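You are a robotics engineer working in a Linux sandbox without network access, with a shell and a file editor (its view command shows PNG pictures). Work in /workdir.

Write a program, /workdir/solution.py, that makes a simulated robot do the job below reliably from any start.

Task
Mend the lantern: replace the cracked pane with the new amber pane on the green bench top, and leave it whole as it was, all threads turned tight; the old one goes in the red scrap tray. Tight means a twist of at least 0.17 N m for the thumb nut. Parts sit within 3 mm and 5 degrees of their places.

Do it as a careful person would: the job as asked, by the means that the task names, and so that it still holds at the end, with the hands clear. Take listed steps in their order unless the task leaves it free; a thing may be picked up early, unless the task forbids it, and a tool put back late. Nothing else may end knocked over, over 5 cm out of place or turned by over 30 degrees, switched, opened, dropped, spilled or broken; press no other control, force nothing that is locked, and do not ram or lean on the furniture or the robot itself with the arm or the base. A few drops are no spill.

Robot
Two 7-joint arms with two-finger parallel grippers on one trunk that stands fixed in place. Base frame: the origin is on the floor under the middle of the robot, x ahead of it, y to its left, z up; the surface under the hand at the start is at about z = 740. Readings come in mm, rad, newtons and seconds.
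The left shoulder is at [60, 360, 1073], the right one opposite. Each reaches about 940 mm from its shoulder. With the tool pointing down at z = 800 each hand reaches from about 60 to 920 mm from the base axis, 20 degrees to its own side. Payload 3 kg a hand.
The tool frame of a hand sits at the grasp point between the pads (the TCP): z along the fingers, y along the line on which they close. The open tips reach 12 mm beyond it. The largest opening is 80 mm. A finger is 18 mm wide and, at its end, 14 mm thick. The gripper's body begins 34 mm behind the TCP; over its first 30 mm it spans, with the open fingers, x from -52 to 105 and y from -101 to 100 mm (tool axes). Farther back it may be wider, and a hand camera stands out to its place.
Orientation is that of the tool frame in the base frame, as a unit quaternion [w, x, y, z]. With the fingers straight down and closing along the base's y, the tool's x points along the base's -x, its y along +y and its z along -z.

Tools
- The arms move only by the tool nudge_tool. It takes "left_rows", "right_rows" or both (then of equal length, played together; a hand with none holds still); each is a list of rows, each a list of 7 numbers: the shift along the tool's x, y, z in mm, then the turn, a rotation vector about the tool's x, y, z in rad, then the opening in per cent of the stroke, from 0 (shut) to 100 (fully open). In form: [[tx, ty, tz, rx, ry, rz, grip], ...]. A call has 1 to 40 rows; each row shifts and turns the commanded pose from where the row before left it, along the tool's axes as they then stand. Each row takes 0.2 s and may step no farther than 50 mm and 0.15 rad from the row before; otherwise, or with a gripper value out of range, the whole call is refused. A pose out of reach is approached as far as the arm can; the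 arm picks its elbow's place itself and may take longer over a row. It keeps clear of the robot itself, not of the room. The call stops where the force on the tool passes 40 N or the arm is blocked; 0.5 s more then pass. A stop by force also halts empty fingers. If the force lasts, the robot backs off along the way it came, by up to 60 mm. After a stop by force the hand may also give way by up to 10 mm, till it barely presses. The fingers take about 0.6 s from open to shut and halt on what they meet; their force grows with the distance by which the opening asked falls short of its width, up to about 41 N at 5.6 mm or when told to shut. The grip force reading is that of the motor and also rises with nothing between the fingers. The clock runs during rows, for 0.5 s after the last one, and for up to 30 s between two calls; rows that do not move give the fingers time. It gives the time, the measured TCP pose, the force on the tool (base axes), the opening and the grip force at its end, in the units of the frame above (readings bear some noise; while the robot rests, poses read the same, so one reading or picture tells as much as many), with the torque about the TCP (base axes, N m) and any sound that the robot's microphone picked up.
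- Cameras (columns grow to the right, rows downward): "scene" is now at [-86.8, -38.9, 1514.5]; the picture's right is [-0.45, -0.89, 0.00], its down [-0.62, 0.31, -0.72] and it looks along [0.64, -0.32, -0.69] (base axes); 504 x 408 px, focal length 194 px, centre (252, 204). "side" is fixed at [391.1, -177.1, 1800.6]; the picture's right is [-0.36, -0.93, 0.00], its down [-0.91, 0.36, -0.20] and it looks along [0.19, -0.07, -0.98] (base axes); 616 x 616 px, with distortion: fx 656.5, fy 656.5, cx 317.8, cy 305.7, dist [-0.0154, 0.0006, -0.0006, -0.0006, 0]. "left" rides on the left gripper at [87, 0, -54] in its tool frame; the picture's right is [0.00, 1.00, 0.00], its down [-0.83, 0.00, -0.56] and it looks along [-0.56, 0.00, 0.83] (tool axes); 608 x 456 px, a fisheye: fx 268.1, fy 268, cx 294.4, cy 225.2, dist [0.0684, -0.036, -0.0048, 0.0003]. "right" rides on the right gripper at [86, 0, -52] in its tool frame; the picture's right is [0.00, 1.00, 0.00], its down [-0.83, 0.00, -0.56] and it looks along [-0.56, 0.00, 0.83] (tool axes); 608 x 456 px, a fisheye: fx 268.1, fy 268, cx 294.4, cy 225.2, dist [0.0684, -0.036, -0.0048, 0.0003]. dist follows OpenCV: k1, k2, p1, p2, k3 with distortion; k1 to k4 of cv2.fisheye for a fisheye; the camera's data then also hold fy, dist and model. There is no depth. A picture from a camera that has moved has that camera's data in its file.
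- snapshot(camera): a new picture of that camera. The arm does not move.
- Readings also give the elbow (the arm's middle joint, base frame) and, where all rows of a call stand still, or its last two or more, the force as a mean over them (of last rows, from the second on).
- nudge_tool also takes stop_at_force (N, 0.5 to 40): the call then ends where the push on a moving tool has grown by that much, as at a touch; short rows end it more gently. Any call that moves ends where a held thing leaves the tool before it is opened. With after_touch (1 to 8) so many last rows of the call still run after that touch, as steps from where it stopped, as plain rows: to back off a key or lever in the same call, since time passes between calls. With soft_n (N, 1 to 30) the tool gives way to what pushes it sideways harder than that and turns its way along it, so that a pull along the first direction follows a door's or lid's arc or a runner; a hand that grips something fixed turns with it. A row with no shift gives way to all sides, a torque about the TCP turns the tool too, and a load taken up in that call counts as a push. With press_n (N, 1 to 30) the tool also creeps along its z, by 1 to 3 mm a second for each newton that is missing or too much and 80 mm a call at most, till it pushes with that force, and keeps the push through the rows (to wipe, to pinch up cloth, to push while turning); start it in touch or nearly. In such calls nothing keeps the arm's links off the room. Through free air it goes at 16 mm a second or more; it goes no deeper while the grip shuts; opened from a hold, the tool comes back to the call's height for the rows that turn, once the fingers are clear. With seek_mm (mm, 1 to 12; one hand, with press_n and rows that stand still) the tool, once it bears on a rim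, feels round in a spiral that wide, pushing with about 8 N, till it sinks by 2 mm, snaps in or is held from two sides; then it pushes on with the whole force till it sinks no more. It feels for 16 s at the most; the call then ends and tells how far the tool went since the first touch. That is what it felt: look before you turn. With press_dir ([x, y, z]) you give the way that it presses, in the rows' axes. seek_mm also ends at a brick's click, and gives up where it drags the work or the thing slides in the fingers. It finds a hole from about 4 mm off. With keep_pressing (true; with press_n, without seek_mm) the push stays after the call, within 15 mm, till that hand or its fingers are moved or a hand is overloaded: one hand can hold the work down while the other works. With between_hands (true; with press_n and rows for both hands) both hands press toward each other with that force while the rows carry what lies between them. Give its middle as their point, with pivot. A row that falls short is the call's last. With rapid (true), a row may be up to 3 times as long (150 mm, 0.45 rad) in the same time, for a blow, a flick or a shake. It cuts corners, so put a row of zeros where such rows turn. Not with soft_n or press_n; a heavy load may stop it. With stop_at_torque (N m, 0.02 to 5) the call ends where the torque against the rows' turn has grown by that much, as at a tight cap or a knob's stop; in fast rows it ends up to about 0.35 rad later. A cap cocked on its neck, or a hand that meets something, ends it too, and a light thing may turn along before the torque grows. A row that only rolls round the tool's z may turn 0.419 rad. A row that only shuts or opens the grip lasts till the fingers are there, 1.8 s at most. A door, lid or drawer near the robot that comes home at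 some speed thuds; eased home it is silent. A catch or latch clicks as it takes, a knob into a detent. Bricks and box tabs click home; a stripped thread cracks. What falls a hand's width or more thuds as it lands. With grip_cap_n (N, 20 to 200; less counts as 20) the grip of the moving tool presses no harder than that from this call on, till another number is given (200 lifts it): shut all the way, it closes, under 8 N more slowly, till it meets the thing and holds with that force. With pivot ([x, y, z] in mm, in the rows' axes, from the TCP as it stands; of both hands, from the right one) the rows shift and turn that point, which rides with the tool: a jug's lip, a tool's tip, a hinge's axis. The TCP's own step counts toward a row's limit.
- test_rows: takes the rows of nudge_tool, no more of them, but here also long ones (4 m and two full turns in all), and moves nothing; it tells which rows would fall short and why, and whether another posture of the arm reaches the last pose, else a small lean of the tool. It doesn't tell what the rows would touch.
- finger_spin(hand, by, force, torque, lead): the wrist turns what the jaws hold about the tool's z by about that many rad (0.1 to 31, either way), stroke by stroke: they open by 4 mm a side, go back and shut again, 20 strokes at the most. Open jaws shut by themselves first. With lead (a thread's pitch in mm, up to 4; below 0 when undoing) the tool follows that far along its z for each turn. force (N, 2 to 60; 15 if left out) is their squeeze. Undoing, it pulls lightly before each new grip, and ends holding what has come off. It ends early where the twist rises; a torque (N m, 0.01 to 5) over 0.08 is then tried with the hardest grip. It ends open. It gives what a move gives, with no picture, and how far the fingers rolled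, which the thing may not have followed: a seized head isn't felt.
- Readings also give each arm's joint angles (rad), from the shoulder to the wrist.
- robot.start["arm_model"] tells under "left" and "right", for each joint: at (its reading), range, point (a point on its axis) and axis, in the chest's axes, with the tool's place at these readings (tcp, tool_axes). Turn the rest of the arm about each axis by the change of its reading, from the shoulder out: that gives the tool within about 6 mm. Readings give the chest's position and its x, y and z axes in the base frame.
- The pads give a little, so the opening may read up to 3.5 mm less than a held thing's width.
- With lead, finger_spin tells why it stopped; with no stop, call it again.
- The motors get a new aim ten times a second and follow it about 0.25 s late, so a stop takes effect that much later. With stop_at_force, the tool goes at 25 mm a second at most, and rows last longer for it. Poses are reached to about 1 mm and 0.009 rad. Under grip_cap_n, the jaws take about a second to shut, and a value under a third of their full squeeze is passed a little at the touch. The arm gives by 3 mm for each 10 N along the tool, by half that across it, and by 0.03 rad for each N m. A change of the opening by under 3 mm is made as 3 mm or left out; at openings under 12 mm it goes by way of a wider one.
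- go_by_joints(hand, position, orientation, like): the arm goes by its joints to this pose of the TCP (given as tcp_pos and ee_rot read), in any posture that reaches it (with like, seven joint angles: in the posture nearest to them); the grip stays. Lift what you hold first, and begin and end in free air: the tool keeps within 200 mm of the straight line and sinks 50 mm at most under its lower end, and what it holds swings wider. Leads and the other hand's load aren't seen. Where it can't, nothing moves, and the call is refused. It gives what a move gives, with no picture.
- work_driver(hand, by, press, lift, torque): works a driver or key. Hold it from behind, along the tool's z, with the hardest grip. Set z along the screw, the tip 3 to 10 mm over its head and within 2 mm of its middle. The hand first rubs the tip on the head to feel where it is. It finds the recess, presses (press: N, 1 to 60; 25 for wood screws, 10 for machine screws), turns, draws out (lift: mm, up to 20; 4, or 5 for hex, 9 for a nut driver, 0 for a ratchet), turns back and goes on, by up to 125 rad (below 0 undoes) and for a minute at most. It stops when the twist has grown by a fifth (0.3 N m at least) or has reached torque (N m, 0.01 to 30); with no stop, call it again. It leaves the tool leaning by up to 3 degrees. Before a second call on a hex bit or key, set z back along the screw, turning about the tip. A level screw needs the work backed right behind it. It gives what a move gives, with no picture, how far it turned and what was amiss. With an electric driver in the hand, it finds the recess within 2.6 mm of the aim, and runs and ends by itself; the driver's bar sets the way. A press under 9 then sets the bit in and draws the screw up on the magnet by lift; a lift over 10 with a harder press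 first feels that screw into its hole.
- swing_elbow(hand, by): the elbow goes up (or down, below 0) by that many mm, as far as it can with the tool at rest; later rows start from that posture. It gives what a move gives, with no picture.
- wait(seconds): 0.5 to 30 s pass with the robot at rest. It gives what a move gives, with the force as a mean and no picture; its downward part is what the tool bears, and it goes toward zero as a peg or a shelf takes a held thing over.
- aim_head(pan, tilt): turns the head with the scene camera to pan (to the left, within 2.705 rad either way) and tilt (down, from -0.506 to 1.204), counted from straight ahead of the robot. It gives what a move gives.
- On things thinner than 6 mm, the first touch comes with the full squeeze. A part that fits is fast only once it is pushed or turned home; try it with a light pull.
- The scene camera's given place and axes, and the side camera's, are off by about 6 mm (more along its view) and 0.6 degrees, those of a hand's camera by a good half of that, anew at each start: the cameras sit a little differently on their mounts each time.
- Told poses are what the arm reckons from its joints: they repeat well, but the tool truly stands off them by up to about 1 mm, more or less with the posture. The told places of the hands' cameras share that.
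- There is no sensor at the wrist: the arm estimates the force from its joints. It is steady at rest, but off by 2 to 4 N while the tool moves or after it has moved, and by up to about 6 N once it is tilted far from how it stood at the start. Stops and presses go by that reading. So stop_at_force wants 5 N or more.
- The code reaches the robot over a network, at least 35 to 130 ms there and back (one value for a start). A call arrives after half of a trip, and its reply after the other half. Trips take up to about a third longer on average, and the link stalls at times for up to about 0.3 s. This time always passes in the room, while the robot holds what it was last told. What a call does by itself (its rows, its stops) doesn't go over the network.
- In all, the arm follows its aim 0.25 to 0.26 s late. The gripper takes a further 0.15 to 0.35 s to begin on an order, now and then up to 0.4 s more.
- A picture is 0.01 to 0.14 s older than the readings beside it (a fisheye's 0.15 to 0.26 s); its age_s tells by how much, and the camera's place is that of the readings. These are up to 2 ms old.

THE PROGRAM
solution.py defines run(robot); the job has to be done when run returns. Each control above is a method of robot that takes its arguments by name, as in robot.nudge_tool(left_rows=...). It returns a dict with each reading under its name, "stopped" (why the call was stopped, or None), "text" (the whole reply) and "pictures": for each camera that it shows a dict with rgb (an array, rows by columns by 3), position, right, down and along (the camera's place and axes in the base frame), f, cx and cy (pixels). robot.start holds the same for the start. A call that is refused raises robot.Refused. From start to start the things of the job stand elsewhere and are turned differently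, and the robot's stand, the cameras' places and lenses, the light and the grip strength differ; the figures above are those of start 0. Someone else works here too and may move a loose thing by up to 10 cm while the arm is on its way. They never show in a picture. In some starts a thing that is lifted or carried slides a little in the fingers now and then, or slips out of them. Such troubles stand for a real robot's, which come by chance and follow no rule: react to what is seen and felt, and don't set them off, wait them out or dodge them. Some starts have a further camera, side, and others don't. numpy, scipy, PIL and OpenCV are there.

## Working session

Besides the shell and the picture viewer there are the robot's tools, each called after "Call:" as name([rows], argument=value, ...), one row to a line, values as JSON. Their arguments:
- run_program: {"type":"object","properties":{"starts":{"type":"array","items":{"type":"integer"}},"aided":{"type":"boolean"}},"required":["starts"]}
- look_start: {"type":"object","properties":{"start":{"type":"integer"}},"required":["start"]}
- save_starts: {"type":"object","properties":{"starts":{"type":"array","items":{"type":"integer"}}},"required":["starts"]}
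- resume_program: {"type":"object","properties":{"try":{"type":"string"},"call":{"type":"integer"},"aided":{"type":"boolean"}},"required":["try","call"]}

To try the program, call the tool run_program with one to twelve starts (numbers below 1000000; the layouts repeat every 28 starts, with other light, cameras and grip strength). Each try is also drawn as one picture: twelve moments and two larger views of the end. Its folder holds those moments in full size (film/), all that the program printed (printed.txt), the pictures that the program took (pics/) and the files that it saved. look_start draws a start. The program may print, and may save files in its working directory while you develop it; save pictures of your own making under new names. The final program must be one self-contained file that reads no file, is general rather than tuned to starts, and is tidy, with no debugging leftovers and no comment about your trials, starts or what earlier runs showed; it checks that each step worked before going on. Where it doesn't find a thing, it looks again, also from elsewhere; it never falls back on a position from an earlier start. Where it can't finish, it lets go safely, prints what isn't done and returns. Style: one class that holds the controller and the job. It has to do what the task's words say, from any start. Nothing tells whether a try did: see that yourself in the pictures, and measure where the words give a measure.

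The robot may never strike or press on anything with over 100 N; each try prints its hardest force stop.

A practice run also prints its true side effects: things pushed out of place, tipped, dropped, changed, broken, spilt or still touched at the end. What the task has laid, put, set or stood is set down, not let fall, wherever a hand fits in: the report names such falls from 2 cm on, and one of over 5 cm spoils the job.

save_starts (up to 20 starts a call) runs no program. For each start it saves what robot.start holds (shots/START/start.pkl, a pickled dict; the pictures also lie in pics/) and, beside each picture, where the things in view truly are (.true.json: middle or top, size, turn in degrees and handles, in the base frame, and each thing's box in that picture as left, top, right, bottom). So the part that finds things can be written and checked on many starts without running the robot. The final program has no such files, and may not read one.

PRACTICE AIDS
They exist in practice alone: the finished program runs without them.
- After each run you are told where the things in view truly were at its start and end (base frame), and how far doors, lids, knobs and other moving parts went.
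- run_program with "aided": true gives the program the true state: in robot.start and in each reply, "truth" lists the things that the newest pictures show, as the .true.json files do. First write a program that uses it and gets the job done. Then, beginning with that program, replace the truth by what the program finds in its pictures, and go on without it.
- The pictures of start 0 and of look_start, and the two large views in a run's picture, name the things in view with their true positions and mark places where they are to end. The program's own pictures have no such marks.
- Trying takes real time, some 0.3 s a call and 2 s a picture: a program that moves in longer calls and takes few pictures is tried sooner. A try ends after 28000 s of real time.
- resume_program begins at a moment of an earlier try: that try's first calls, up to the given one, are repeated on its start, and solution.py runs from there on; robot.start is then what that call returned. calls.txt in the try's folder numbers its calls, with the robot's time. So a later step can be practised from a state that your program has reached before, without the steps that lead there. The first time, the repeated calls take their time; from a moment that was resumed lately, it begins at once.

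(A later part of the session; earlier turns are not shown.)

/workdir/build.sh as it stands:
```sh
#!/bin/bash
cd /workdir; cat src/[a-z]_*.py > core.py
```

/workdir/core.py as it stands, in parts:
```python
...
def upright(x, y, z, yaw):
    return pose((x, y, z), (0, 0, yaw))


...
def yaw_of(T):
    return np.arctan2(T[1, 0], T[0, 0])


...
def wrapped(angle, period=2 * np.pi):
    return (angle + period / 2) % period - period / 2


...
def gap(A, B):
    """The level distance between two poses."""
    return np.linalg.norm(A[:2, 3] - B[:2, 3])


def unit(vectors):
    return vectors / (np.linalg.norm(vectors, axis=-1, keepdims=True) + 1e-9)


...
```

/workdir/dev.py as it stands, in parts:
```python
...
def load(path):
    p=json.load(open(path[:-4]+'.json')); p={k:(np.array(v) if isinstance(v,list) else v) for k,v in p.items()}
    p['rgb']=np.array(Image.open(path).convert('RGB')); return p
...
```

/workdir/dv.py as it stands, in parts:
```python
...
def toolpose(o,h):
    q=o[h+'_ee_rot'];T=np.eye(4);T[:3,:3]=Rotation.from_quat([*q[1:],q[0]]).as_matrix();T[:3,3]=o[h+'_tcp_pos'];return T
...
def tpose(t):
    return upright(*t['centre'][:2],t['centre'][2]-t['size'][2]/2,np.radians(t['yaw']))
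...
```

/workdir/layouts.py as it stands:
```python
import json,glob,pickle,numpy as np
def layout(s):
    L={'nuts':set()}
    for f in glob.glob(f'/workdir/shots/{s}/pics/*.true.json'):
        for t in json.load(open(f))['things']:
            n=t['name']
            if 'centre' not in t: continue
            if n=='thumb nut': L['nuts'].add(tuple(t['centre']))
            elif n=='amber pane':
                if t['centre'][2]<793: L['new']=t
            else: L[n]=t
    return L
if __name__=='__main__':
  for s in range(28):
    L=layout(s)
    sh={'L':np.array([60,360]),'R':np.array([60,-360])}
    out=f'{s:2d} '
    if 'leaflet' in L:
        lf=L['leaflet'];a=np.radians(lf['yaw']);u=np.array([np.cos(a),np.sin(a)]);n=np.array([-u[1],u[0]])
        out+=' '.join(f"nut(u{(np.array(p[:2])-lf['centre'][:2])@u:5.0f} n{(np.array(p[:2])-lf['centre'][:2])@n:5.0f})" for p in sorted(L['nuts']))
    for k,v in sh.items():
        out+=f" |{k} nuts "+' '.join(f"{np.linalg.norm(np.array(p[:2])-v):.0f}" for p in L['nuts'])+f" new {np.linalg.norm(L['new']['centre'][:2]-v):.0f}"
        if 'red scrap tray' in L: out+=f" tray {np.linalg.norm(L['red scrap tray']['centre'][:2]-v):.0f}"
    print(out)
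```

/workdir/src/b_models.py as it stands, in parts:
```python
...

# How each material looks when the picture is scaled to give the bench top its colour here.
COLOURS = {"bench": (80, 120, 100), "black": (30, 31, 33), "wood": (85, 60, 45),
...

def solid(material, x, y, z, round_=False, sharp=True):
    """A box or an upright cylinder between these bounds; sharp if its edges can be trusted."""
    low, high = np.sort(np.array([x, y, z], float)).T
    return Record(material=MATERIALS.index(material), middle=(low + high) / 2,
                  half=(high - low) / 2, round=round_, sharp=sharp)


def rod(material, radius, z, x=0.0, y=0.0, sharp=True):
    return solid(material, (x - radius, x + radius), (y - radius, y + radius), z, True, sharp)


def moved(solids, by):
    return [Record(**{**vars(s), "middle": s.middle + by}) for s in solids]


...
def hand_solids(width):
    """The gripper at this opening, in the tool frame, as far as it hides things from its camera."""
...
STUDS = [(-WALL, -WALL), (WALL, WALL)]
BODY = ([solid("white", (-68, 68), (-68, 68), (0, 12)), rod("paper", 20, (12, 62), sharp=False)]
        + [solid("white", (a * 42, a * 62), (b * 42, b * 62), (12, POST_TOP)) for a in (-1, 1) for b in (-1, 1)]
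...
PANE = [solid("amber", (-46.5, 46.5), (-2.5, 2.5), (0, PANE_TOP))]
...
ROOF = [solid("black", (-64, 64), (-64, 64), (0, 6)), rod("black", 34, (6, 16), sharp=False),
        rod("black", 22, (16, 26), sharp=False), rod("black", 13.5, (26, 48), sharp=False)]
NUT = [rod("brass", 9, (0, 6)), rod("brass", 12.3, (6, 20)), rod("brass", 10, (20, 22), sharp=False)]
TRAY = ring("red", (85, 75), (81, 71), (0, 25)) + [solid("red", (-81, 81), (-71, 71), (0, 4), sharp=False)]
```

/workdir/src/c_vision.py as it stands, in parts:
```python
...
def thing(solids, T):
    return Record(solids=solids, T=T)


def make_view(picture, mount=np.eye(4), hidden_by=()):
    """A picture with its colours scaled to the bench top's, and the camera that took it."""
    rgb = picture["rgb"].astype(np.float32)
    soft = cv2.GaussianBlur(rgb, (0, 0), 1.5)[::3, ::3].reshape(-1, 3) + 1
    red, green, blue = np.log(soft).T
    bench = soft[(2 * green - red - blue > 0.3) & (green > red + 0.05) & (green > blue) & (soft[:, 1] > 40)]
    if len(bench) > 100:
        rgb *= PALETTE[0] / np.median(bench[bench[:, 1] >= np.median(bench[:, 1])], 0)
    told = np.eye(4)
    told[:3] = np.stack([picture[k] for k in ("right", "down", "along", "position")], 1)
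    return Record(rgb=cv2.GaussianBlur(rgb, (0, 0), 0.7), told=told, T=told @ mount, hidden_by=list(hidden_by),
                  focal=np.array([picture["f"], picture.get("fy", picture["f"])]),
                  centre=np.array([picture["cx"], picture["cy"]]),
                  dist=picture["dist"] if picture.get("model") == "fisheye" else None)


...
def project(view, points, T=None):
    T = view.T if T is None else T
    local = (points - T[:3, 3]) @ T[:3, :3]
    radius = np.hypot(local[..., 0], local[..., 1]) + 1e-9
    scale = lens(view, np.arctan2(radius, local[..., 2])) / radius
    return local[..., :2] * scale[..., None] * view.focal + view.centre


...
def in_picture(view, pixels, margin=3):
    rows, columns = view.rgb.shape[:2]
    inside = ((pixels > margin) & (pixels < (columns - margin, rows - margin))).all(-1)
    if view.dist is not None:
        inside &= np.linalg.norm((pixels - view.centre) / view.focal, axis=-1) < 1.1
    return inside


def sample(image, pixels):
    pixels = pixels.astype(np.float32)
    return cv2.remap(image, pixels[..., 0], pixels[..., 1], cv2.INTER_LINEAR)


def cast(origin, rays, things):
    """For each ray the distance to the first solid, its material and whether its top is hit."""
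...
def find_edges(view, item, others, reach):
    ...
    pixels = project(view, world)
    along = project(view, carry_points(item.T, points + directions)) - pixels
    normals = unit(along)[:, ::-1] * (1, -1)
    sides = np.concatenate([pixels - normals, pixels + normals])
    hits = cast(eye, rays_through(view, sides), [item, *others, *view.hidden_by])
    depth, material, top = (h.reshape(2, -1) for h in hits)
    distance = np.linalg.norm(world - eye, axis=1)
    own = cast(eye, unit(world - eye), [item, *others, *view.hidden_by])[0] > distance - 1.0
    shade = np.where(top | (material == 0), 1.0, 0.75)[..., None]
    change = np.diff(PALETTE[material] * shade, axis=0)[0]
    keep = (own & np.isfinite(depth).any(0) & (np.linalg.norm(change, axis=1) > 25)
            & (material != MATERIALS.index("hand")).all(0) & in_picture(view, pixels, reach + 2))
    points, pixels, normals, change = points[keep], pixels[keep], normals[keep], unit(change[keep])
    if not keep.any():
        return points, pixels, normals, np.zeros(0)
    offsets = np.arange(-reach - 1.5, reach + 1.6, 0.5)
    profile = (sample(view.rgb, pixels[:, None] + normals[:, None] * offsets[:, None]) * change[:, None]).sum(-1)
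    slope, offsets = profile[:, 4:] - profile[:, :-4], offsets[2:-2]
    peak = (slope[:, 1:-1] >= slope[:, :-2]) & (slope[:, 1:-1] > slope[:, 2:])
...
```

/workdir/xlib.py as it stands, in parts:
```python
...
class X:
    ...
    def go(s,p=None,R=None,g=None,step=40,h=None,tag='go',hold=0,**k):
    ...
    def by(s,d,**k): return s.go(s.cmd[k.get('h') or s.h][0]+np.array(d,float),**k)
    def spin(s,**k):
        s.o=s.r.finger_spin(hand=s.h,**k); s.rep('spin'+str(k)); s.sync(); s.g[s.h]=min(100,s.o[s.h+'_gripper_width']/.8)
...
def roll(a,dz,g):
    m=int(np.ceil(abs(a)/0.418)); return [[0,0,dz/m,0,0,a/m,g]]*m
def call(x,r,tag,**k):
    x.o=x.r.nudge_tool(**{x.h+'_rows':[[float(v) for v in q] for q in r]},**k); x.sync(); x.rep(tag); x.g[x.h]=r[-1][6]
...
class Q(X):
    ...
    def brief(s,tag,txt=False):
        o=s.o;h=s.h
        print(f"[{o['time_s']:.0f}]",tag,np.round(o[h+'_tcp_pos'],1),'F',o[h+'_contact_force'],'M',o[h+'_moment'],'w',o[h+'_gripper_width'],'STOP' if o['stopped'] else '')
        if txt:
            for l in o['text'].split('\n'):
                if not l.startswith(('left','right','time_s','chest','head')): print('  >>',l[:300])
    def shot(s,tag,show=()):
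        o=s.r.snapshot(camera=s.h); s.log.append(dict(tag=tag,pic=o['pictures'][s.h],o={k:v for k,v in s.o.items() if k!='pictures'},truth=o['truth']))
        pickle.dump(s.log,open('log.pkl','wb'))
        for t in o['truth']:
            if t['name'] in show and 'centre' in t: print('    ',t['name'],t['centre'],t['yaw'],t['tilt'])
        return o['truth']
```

View /workdir/my/m.png

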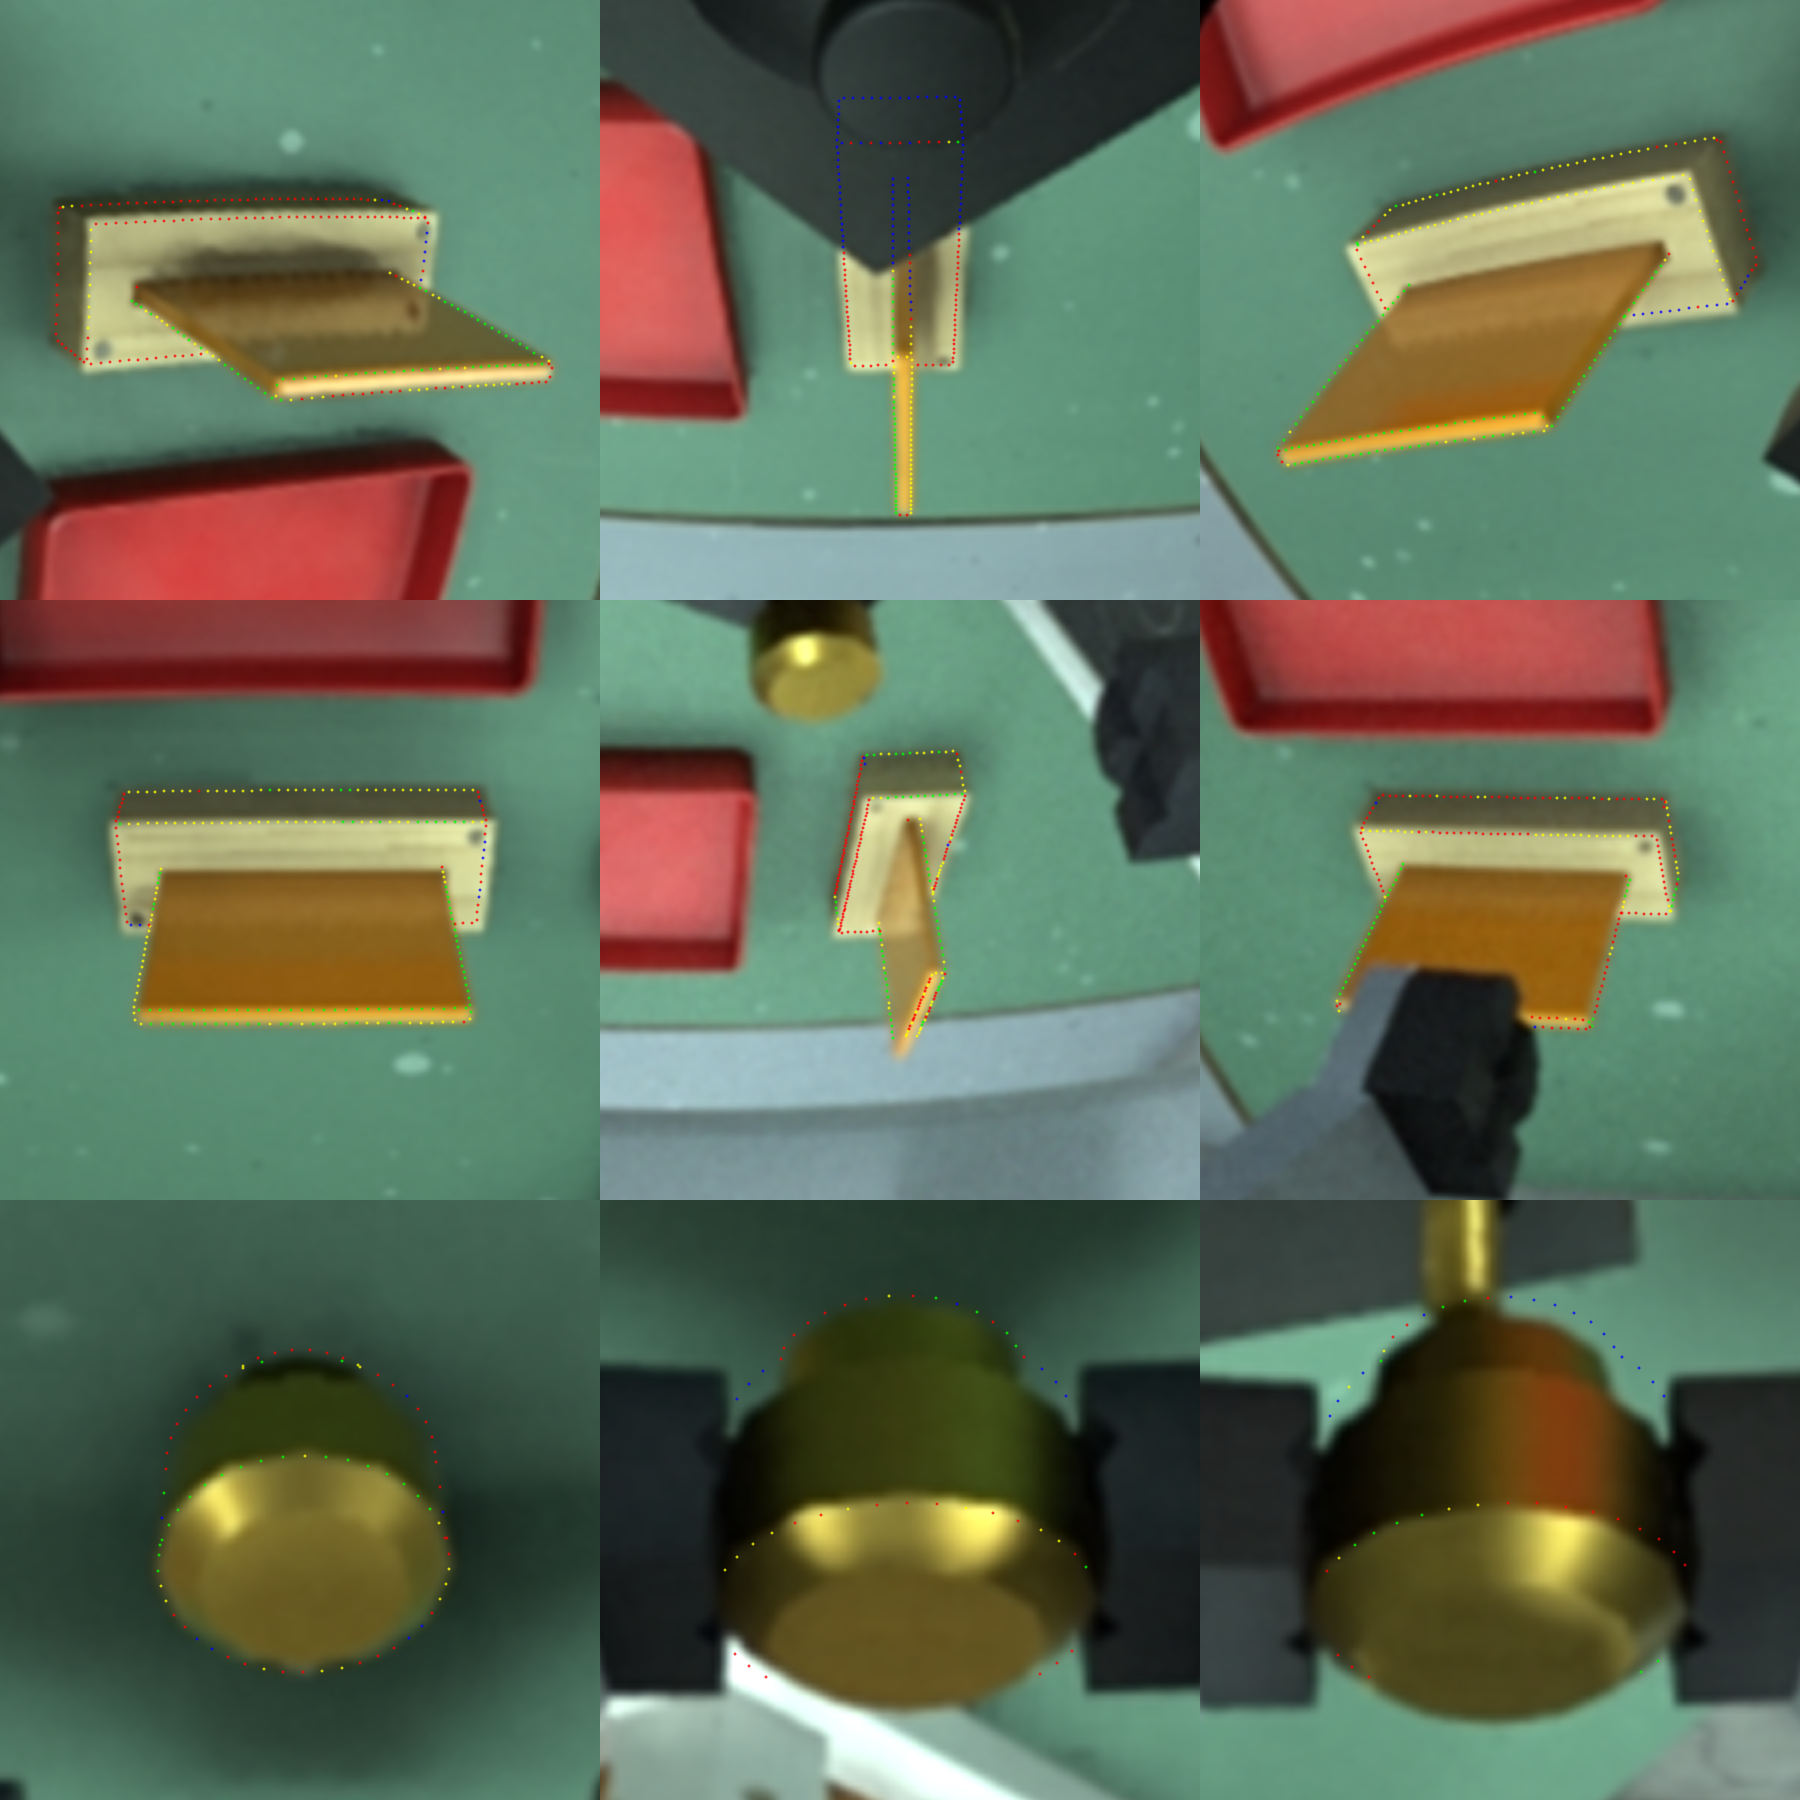

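```bash
cd /workdir; python3 - <<'E'
s=open('src/b_models.py').read()
a=s.index('# How each material');b=s.index('def solid(')
s=s[:a]+'''# How the sides and the top of each material look, once the bench top is scaled to its colour here.
COLOURS = {"bench": ((92, 120, 105), (92, 120, 105)), "black": ((20, 20, 20), (38, 40, 40)),
           "wood": ((42, 33, 23), (88, 67, 56)), "white": ((125, 128, 127), (125, 128, 127)),
           "amber": ((100, 70, 28), (150, 95, 28)), "brass": ((45, 42, 12), (120, 100, 45)),
           "red": ((108, 21, 20), (130, 30, 30)), "pine": ((85, 80, 55), (185, 170, 125)),
           "hand": ((0, 0, 0), (0, 0, 0))}
MATERIALS = list(COLOURS)
PALETTE = np.array(list(COLOURS.values()), float)
# The range of log(red / green), log(blue / green) and brightness in which each is recognised.
TINTS = {"bench": ((-0.5, -0.13), (-0.32, -0.03), (22, 175)), "black": ((-0.11, 0.13), (-0.13, 0.13), (0, 75)),
         "wood": ((0.12, 0.45), (-0.4, -0.06), (15, 110)), "white": ((-0.12, 0.14), (-0.14, 0.12), (80, 400)),
         "amber": ((0.2, 0.9), (-2.5, -0.42), (30, 220)), "brass": ((-0.05, 0.32), (-2.5, -0.42), (40, 400)),
         "red": ((0.5, 3.0), (-0.3, 0.3), (20, 200)), "pine": ((0.02, 0.25), (-0.45, -0.16), (105, 400))}


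'''+s[b:]
s=s.replace('rod("paper", 20','rod("white", 20')
s=s.replace('NUT = [rod("brass", 9, (0, 6)), rod("brass", 12.3, (6, 20)), rod("brass", 10, (20, 22), sharp=False)]','NUT = [rod("brass", 12.2, (8, 19)), rod("brass", 8, (0, 8))]\nRACK = [solid("pine", (-61.5, 61.5), (-21.5, 21.5), (-8, 16))]')
open('src/b_models.py','w').write(s)
s=open('src/c_vision.py').read()
s=s.replace('rgb *= PALETTE[0] /','rgb *= PALETTE[0, 0] /')
s=s.replace('''    shade = np.where(top | (material == 0), 1.0, 0.75)[..., None]
    change = np.diff(PALETTE[material] * shade, axis=0)[0]
''','''    change = np.diff(PALETTE[material, top.astype(int)], axis=0)[0]
''')
s+='''
def likeness(view, material):
    """For each pixel 1 where it has the material's colour and -1 where it has not."""
    rgb = view.rgb + 8
    traits = np.log(rgb[..., 0] / rgb[..., 1]), np.log(rgb[..., 2] / rgb[..., 1]), view.rgb.mean(-1)
    inside = [(trait > low) & (trait < high) for trait, (low, high) in zip(traits, TINTS[material])]
    return np.all(inside, 0).astype(np.float32) * 2 - 1


def plan_view(view, image, level, middle, cells, step, others=()):
    """The image laid onto a level plane, 2 * cells + 1 across; 0 where the plane can't be seen."""
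    ticks = np.arange(-cells, cells + 1) * step
    points = np.stack([*np.meshgrid(middle[0] + ticks, middle[1] + ticks), np.full((len(ticks),) * 2, level)], -1)
    pixels = project(view, points)
    sight = points.reshape(-1, 3) - view.T[:3, 3]
    clear = cast(view.T[:3, 3], unit(sight), [*view.hidden_by, *others])[0] > np.linalg.norm(sight, axis=1) - 3
    return sample(image, pixels) * (in_picture(view, pixels) & clear.reshape(pixels.shape[:2]))


def top_marks(solids, rim=8.0):
    """A pattern for search: the tops of these solids have their colour, what lies around them has not."""
    marks = []
    for material, level in sorted({(s.material, s.middle[2] + s.half[2]) for s in solids}):
        group = [s for s in solids if (s.material, s.middle[2] + s.half[2]) == (material, level)]
        ticks = np.arange(-110, 110.1, 2.0)
        points = np.stack(np.meshgrid(ticks, ticks), -1).reshape(-1, 2)
        outside = np.min([np.linalg.norm(points - s.middle[:2], axis=1) - s.half[0] if s.round
                          else (np.abs(points - s.middle[:2]) - s.half[:2]).max(1) for s in group], 0)
        marks += [(MATERIALS[material], level, points[(outside < 0) & (outside > -2 * rim)], 1),
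                  (MATERIALS[material], level, points[(outside > 1.5) & (outside < 1.5 + rim)], -1)]
    return marks


def search(views, marks, around, radius, yaws, others=(), step=2.5, count=3):
    """The best places for a pattern near the point around, whose z is the height of the part's
    foot. marks holds (material, height, points, 1 for is or -1 for is not). Gives (score, pose)."""
    extent = int(max(np.linalg.norm(points, axis=1).max() for _, _, points, _ in marks) / step) + 1
    cells = int(radius / step) + extent
    maps = {}
    for material, level, _, _ in marks:
        if (material, level) not in maps:
            maps[material, level] = np.mean([plan_view(v, likeness(v, material), around[2] + level, around, cells, step, others)
                                             for v in views], 0, np.float32)
    scores = []
    for yaw in yaws:
        kernels = {key: np.zeros((2 * extent + 1,) * 2, np.float32) for key in maps}
        for material, level, points, sign in marks:
            at = np.round(points @ upright(0, 0, 0, yaw)[:2, :2].T / step).astype(int) + extent
            np.add.at(kernels[material, level], (at[:, 1], at[:, 0]), sign / len(points) / len(marks))
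        scores.append(sum(cv2.matchTemplate(maps[key], kernels[key], cv2.TM_CCORR) for key in maps))
    scores, best = np.array(scores), []
    for _ in range(count):
        k, row, column = np.unravel_index(scores.argmax(), scores.shape)
        x, y = around[:2] + (np.array([column, row]) + extent - cells) * step
        best.append((float(scores[k, row, column]), upright(x, y, around[2], yaws[k])))
        scores[:, max(0, row - 8):row + 9, max(0, column - 8):column + 9] = -1
    return best

'''
open('src/c_vision.py','w').write(s)
E
./build.sh; cat > t10.py <<'E'
from dv import *
from layouts import layout
CL=top_marks(moved(ROOF[:1],(0,0,114))+sum([moved(NUT[:1],(x,y,120)) for x,y in STUDS],[]))
TR=top_marks([solid('red',(-85,85),(-75,75),(0,25))])
PN=top_marks(PANE+RACK)
def leaflet_marks():
    def row(u,h,dn=0): u=np.atleast_1d(u); return np.stack([u,-68+0.268*h+dn+0*u],1)
    along=np.linspace(-205,205,60);ends=np.r_[-207:-200:3,201:208:3];past=np.r_[-226:-213:3,214:227:3]
    m=[('white',4,row(along,4),1),('bench',0,row(along,0,-6),1),('bench',4,row(along,4),-1),('white',283,row(along,283),1)]
    for h in(40,120):
        m+=[('white',h,row(ends,h),1),('white',h,row(past,h),-1)]
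    return m
LF=leaflet_marks()
for s in range(28):
    st=pickle.load(open(f'shots/{s}/start.pkl','rb'));L=layout(s)
    out=f'{s:2d}';t=time.time()
    for h in('left','right'):
        v=make_view(st['pictures'][h],hidden_by=[thing(hand_solids(80),toolpose(st,h))])
        c=np.array([*st[h+'_tcp_pos'][:2],740.])+[100,0,0]
        b=search([v],CL,c,400,np.radians(np.arange(0,180,6)),step=4)
        T=tpose(L['white lantern']);out+=f' |{h[0]} {b[0][0]:.2f} {b[1][0]:.2f} e{gap(b[0][1],T):4.0f} {np.degrees(wrapped(yaw_of(b[0][1])-yaw_of(T),np.pi)):4.0f}'
        if (h=='left')==(T[1,3]>0):
            for n,M,z,st_ in(('red scrap tray',TR,0,4),('new',PN,8,2.5),('leaflet',LF,0,4)):
                b=search([v],M,c+[0,0,z],400,np.radians(np.arange(0,180,6) if n!='leaflet' else np.arange(-150,0,3)),step=st_)
                if n in L:
                    T=tpose(L[n]);out+=f' [{n[:3]} {b[0][0]:.2f} {b[1][0]:.2f} e{gap(b[0][1],T):4.0f} {np.degrees(wrapped(yaw_of(b[0][1])-yaw_of(T),np.pi)):4.0f}]'
    print(out,round(time.time()-t,1))
E
python3 t10.py
```

```text
 0 |l 0.42 0.26 e   3    2 |r 0.47 0.23 e  10    2 [red 0.83 0.39 e   3    0] [new 0.54 0.34 e   8    0] 1.4
 1 |l 0.69 0.30 e   7   -2 |r 0.58 0.28 e  12   -2 [red 0.89 0.42 e   6    0] [new 0.53 0.34 e   8    0] [lea 0.48 0.45 e 836   35] 1.3
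 2 |l 0.54 0.27 e   4   -3 |r 0.76 0.38 e  10   -3 [red 0.91 0.39 e   6    0] [new 0.59 0.37 e   3    0] [lea 0.48 0.48 e   7   -2] 1.4
 3 |l 0.69 0.28 e   6    3 |r 0.74 0.27 e   5    3 [red 0.86 0.42 e   4   -3] [new 0.57 0.36 e   5    0] [lea 0.54 0.52 e   6    0] 1.4
 4 |l 0.60 0.28 e   6   -1 [new 0.22 0.20 e 395  -69] |r 0.45 0.24 e   5   -1 1.4
 5 |l 0.80 0.26 e   6   -1 [red 0.39 0.25 e  41    2] [new 0.50 0.48 e  62    3] [lea 0.82 0.65 e   3   -1] |r 0.80 0.34 e   6   -1 1.3
 6 |l 0.71 0.28 e   1   -1 |r 0.61 0.28 e   8   -1 [red 0.88 0.39 e   3    2] [new 0.58 0.36 e   4    0] [lea 0.50 0.49 e 803   75] 1.4
 7 |l 0.25 0.18 e   7   -1 |r 0.74 0.28 e   7   -1 [red 0.92 0.43 e   5    0] [new 0.58 0.37 e   7    0] [lea 0.50 0.49 e 844   87] 1.3
 8 |l 0.74 0.25 e   7    0 [red 0.31 0.28 e  40    3] [new 0.47 0.43 e  11    3] [lea 0.64 0.49 e   4   -1] |r 0.71 0.27 e   6    0 1.4
 9 |l 0.68 0.33 e   6   -3 [red 0.26 0.22 e  84   -3] [new 0.46 0.42 e  68    3] [lea 0.89 0.58 e   6    0] |r 0.71 0.34 e   6    3 1.4
10 |l 0.68 0.27 e   3   -3 [new 0.27 0.23 e 407  -57] [lea 0.48 0.47 e 551  -25] |r 0.53 0.27 e   1    3 1.4
11 |l 0.68 0.28 e   2   -1 [red 0.58 0.40 e   8   -3] [new 0.35 0.32 e 356   69] [lea 0.82 0.50 e   5    1] |r 0.46 0.33 e   8   -1 1.4
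12 |l 0.66 0.27 e   8    3 [red 0.45 0.29 e   9   -1] [new 0.30 0.26 e 413   57] [lea 0.82 0.49 e   7   -1] |r 0.61 0.27 e   7    3 1.4
13 |l 0.74 0.29 e   3    0 [red 0.36 0.22 e  62   -3] [new 0.59 0.52 e   3    3] [lea 0.96 0.53 e   3    1] |r 0.61 0.26 e  17    0 1.4
14 |l 0.66 0.30 e   6   -3 |r 0.52 0.36 e   2    3 [red 0.89 0.42 e   4    0] [new 0.54 0.34 e   3    0] [lea 0.50 0.45 e 765   50] 1.4
15 |l 0.78 0.27 e   4    1 |r 0.41 0.26 e   4    1 [red 0.94 0.39 e   5   -1] [new 0.58 0.38 e   5    0] [lea 0.38 0.35 e 744   57] 1.4
16 |l 0.66 0.24 e   8   -2 |r 0.81 0.28 e   4   -2 [red 0.94 0.44 e   4    0] [new 0.58 0.37 e   6    0] [lea 0.45 0.43 e 805   58] 1.4
17 |l 0.67 0.29 e   2    1 [red 0.60 0.24 e   6   -3] [new 0.28 0.28 e 457   75] [lea 0.76 0.49 e   7   -2] |r 0.70 0.26 e   7    1 1.4
18 |l 0.73 0.32 e   1    0 [new 0.40 0.24 e  97    3] [lea 0.80 0.60 e   3    0] |r 0.54 0.24 e   5    0 1.4
19 |l 0.75 0.26 e   4    1 [red 0.75 0.38 e   8    1] [new 0.51 0.49 e  57    3] [lea 0.68 0.57 e   4    1] |r 0.49 0.30 e   5    1 1.4
20 |l 0.74 0.32 e   3   -1 |r 0.78 0.30 e   6   -1 [red 0.95 0.43 e   7    0] [new 0.57 0.36 e  10    0] [lea 0.65 0.51 e   1    0] 1.4
21 |l 0.78 0.32 e   6   -1 |r 0.56 0.24 e  19   -1 [red 0.84 0.37 e   5    0] [new 0.54 0.35 e  10    0] [lea 0.43 0.41 e 428    5] 1.4
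22 |l 0.62 0.27 e   4   -2 |r 0.68 0.24 e  10   -2 [red 0.90 0.41 e   6    2] [new 0.54 0.34 e   6    0] [lea 0.50 0.48 e 788   40] 1.4
23 |l 0.78 0.27 e   2    2 |r 0.76 0.31 e   1    2 [red 0.94 0.43 e   7    0] [new 0.57 0.37 e   7    0] [lea 0.67 0.45 e   6    0] 1.4
24 |l 0.52 0.29 e   4    2 [red 0.49 0.26 e   5   -3] [new 0.29 0.26 e 434   63] [lea 0.94 0.52 e   9    0] |r 0.56 0.25 e  14    2 1.4
25 |l 0.74 0.25 e   4    2 |r 0.68 0.34 e  10    2 [red 0.91 0.43 e   3    0] [new 0.56 0.35 e   5    0] [lea 0.68 0.50 e   8    1] 1.4
26 |l 0.71 0.26 e   4    2 [red 0.85 0.41 e  12    1] [new 0.35 0.29 e 470   69] [lea 0.75 0.49 e   8    1] |r 0.66 0.27 e   7    2 1.4
27 |l 0.67 0.33 e  12    4 |r 0.56 0.27 e   6   -2 [red 0.88 0.41 e   4   -2] [new 0.57 0.37 e   6    0] [lea 0.40 0.38 e 740   53] 1.5
```

```bash
cd /workdir; cat > solution.py <<'E'
import sys; sys.path.insert(0,'/workdir')
from xlib import *
def run(robot):
    x=Q(robot,'right'); x.g['right']=0
    x.go(g=42,hold=2);x.by([0,0,3],hold=2);x.go(g=0,hold=2)
    call(x,roll(-1.8,-0.3,0),'');x.brief('back')
    call(x,[[0]*7]*2+roll(4,.6,0),'',press_n=10,stop_at_torque=.25);x.brief('fast',True);x.shot('s',('thumb nut','white lantern'))
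    for k in range(4):
        call(x,roll(0.05,0,0),'',press_n=10);x.brief('probe')
    x.shot('s',('thumb nut','white lantern'))
    o=robot.test_rows(right_rows=[[0,0,-100,0,0,0,0],[100,0,0,0,0,0,0]]);print({k:v for k,v in o.items() if k!='truth'})
    o=robot.test_rows(right_rows=[[0,0,-100,0,0,0,0],[-600,0,0,0,0,0,0],[0,0,0,0,0,3.0,0]]);print({k:v for k,v in o.items() if k!='truth'})
    x.spin(by=3.0,force=60,torque=2,lead=1); x.brief('spin',True);x.shot('s',('thumb nut','white lantern'))
E
ls runs/018_start0/pics | head -5; head -3 runs/018_start0/calls.txt
```

```text
357_right.json
357_right.png
365_right.json
365_right.png
370_right.json
1 1.8 s nudge_tool
2 4.7 s nudge_tool
3 6.6 s nudge_tool
```

Call:
resume_program(try="014_start0", call=304, aided=true)

```text
start 0: the program ran to its end; ended at 476 s after 15 calls; force stops 0; side effects: ln cracked was dropped, not set down; picture: runs/020_start0/film.png
truly, at the start (base frame, mm): white lantern middle [621.0, -303.0, 807.0], turned -50.0 degrees; amber pane middle [588.0, -264.0, 795.0], turned 40.0 degrees; amber pane middle [620.0, -505.0, 791.0], turned -90.0 degrees; lantern frame middle [621.0, -303.0, 847.0], turned -50.0 degrees; lantern roof middle [621.0, -303.0, 878.0], turned -50.0 degrees; thumb nut middle [548.0, -297.0, 871.0], turned -50.0 degrees; thumb nut middle [695.0, -309.0, 871.0], turned -50.0 degrees; cracked pane middle [582.0, -337.0, 795.0], turned -50.0 degrees; red scrap tray top [480.0, -520.0, 744.0], turned -90.0 degrees; red scrap tray middle [480.0, -520.0, 752.0], turned -90.0 degrees
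truly, at the end (base frame, mm): white lantern middle [592.0, -357.0, 807.0], turned -107.0 degrees; amber pane middle [608.0, -308.0, 795.0], turned -17.0 degrees; amber pane middle [620.0, -505.0, 791.0], turned -90.0 degrees; lantern frame middle [592.0, -357.0, 847.0], turned -107.0 degrees; lantern roof middle [592.0, -357.0, 878.0], turned -108.0 degrees; thumb nut middle [440.0, -339.0, 751.0], turned 11.0 degrees; thumb nut middle [558.0, -292.0, 871.0], turned 9.0 degrees; cracked pane middle [542.0, -342.0, 795.0], turned -107.0 degrees; red scrap tray top [480.0, -520.0, 744.0], turned -90.0 degrees; red scrap tray middle [480.0, -520.0, 752.0], turned -90.0 degrees; leaflet middle [815.0, -152.0, 885.0], turned -93.0 degrees
[452] back [ 543.2 -303.   876.5] F [-2.9, 0.9, 0.3] M [-0.09, -0.1, -0.16] w 23.5 
[456] fast [ 544.1 -303.1  876.2] F [-1.8, -1.1, 0.9] M [0.01, 0.11, -0.09] w 23.5 STOP
  >> stopped in row 8 (right hand): the torque grew by the amount asked; the commanded pose is now the measured one
     white lantern [617.0, -308.0, 807.0] -49.0 0
     thumb nut [440.0, -339.0, 751.0] 11.0 0
     thumb nut [544.0, -303.0, 871.0] 86.0 0
[456] probe [ 544.2 -303.   876.2] F [-2.9, -2.1, 11.3] M [0.01, 0.24, 0.28] w 23.2 
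[457] probe [ 544.4 -302.7  876.1] F [-3.1, -2.1, 7.4] M [-0.09, -0.05, 0.33] w 23.2 
[458] probe [ 544.6 -302.2  875.9] F [-6.6, -2.8, 10.5] M [-0.06, -0.38, 0.46] w 23.5 
[458] probe [ 544.9 -301.8  875.9] F [-4.8, -1.4, 10.0] M [-0.08, -0.15, 0.36] w 23.5 
     white lantern [617.0, -308.0, 807.0] -49.0 0
     thumb nut [440.0, -339.0, 751.0] 11.0 0
     thumb nut [544.0, -303.0, 871.0] 81.0 0
{'stopped': None, 'text': 'every row is in reach', 'every row is in reach': '', 'pictures': {}}
{'stopped': None, 'text': 'right hand would fall short: row 2, 3 (row 2: the arm is stretched; short by 211.0 mm and 0.0 rad; no clear posture reaches the last pose from here)', 'right hand would fall short': 'row 2, 3 (row 2: the arm is stretched; short by 211.0 mm and 0.0 rad; no clear posture reaches the last pose from here)', 'pictures': {}}
[476] spin [ 546.2 -298.8  878. ] F [-0.8, -1.9, -0.6] M [0.3, 0.05, -0.01] w 36.7 
  >> fingers rolled: 3.002
  >> strokes: 3
     white lantern [592.0, -357.0, 807.0] -107.0 0
     thumb nut [440.0, -339.0, 751.0] 11.0 0
     thumb nut [558.0, -292.0, 871.0] 9.0 0
```

```bash
cd /workdir; ls; cat build.sh; wc -l src/*; cat src/a_geometry.py src/b_models.py
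```

```text
__pycache__
build.sh
core.py
dev.py
dv.py
layouts.py
mont.py
my
pics
runs
shots
show.py
solution.py
src
start0
summ.py
t1.py
t10.py
t2.py
t3.py
t4.py
t5.py
t6.py
t7.py
t8.py
t9.py
xlib.py
#!/bin/bash
cd /workdir; cat src/[a-z]_*.py > core.py
   79 src/a_geometry.py
   64 src/b_models.py
  230 src/c_vision.py
  373 total
"""Mend the lantern: take it apart, swap the cracked pane and put it together again.

One arm does the work and looks with its own camera. Parts are found by their colours and then
placed exactly by fitting the edges of a small solid model to the pictures. Lengths are in mm,
angles in rad, and a pose is a 4 x 4 matrix in the base frame.
"""
from types import SimpleNamespace as Record

import cv2
import numpy as np
from scipy.spatial.transform import Rotation

# ---------------------------------------------------------------------------------- poses

UP = np.array([0.0, 0.0, 1.0])


def pose(place=(0, 0, 0), turn=(0, 0, 0)):
    """The pose with this origin and this rotation vector."""
    T = np.eye(4)
    T[:3, :3] = Rotation.from_rotvec(turn).as_matrix()
    T[:3, 3] = place
    return T


def upright(x, y, z, yaw):
    return pose((x, y, z), (0, 0, yaw))


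def tool_down(place, yaw):
    """The tool pointing down, its x (the camera's side) toward yaw."""
    return pose(place, (0, 0, yaw)) @ pose(turn=(np.pi, 0, 0))


def shifted(T, by):
    return pose(by) @ T


def at_height(T, z):
    return shifted(T, (0, 0, z - T[2, 3]))


def inverse(T):
    return np.linalg.inv(T)


def carry_points(T, points):
    return np.asarray(points, float) @ T[:3, :3].T + T[:3, 3]


def yaw_of(T):
    return np.arctan2(T[1, 0], T[0, 0])


def heading(yaw):
    return np.array([np.cos(yaw), np.sin(yaw), 0.0])


def bearing(vector):
    return np.arctan2(vector[1], vector[0])


def wrapped(angle, period=2 * np.pi):
    return (angle + period / 2) % period - period / 2


def turn_between(A, B):
    """The rotation vector from A to B, in A's axes."""
    return Rotation.from_matrix(A[:3, :3].T @ B[:3, :3]).as_rotvec()


def gap(A, B):
    """The level distance between two poses."""
    return np.linalg.norm(A[:2, 3] - B[:2, 3])


def unit(vectors):
    return vectors / (np.linalg.norm(vectors, axis=-1, keepdims=True) + 1e-9)


# --------------------------------------------------------------------------------- models

# How the sides and the top of each material look, once the bench top is scaled to its colour here.
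COLOURS = {"bench": ((92, 120, 105), (92, 120, 105)), "black": ((20, 20, 20), (38, 40, 40)),
           "wood": ((42, 33, 23), (88, 67, 56)), "white": ((125, 128, 127), (125, 128, 127)),
           "amber": ((100, 70, 28), (150, 95, 28)), "brass": ((45, 42, 12), (120, 100, 45)),
           "red": ((108, 21, 20), (130, 30, 30)), "pine": ((85, 80, 55), (185, 170, 125)),
           "hand": ((0, 0, 0), (0, 0, 0))}
MATERIALS = list(COLOURS)
PALETTE = np.array(list(COLOURS.values()), float)
# The range of log(red / green), log(blue / green) and brightness in which each is recognised.
TINTS = {"bench": ((-0.5, -0.13), (-0.32, -0.03), (22, 175)), "black": ((-0.11, 0.13), (-0.13, 0.13), (0, 75)),
         "wood": ((0.12, 0.45), (-0.4, -0.06), (15, 110)), "white": ((-0.12, 0.14), (-0.14, 0.12), (80, 400)),
         "amber": ((0.2, 0.9), (-2.5, -0.42), (30, 220)), "brass": ((-0.05, 0.32), (-2.5, -0.42), (40, 400)),
         "red": ((0.5, 3.0), (-0.3, 0.3), (20, 200)), "pine": ((0.02, 0.25), (-0.45, -0.16), (105, 400))}


def solid(material, x, y, z, round_=False, sharp=True):
    """A box or an upright cylinder between these bounds; sharp if its edges can be trusted."""
    low, high = np.sort(np.array([x, y, z], float)).T
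    return Record(material=MATERIALS.index(material), middle=(low + high) / 2,
                  half=(high - low) / 2, round=round_, sharp=sharp)


def rod(material, radius, z, x=0.0, y=0.0, sharp=True):
    return solid(material, (x - radius, x + radius), (y - radius, y + radius), z, True, sharp)


def moved(solids, by):
    return [Record(**{**vars(s), "middle": s.middle + by}) for s in solids]


def ring(material, outer, inner, z):
    """Four bars around an opening; outer and inner are the half sizes in x and y."""
    return ([solid(material, (-outer[0], outer[0]), (s * inner[1], s * outer[1]), z) for s in (-1, 1)]
            + [solid(material, (s * inner[0], s * outer[0]), (-inner[1], inner[1]), z) for s in (-1, 1)])


def hand_solids(width):
    """The gripper at this opening, in the tool frame, as far as it hides things from its camera."""
    solids = [solid("hand", (-52, 27), (-101, 101), (-50, -36), sharp=False)]
    for s in (-1, 1):
        solids += [solid("hand", (-10, 10), (s * width / 2, s * (width / 2 + 14)), (-10, 11), sharp=False),
                   solid("hand", (-11, 11), (s * (width / 2 + 4), s * (width / 2 + 28)), (-36, -8), sharp=False)]
    return solids


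# Every part has its origin in the middle of its underside.
WALL = 52.0  # from the lantern's axis to its panes, and to its studs in x and y
PANE_TOP, POST_TOP, STUD_TOP = 87.0, 100.0, 134.0
SEAT = {"pane": 12.0, "frame": 100.0, "roof": 114.0, "nut": 120.0}  # heights in the lantern
STUDS = [(-WALL, -WALL), (WALL, WALL)]
BODY = ([solid("white", (-68, 68), (-68, 68), (0, 12)), rod("white", 20, (12, 62), sharp=False)]
        + [solid("white", (a * 42, a * 62), (b * 42, b * 62), (12, POST_TOP)) for a in (-1, 1) for b in (-1, 1)]
        + [rod("brass", 3, (POST_TOP, STUD_TOP - 2), x, y) for x, y in STUDS])
PANE = [solid("amber", (-46.5, 46.5), (-2.5, 2.5), (0, PANE_TOP))]
FRAME = ring("wood", (64, 64), (40, 40), (0, 14))
ROOF = [solid("black", (-64, 64), (-64, 64), (0, 6)), rod("black", 34, (6, 16), sharp=False),
        rod("black", 22, (16, 26), sharp=False), rod("black", 13.5, (26, 48), sharp=False)]
NUT = [rod("brass", 12.2, (8, 19)), rod("brass", 8, (0, 8))]
RACK = [solid("pine", (-61.5, 61.5), (-21.5, 21.5), (-8, 16))]
TRAY = ring("red", (85, 75), (81, 71), (0, 25)) + [solid("red", (-81, 81), (-71, 71), (0, 4), sharp=False)]
```

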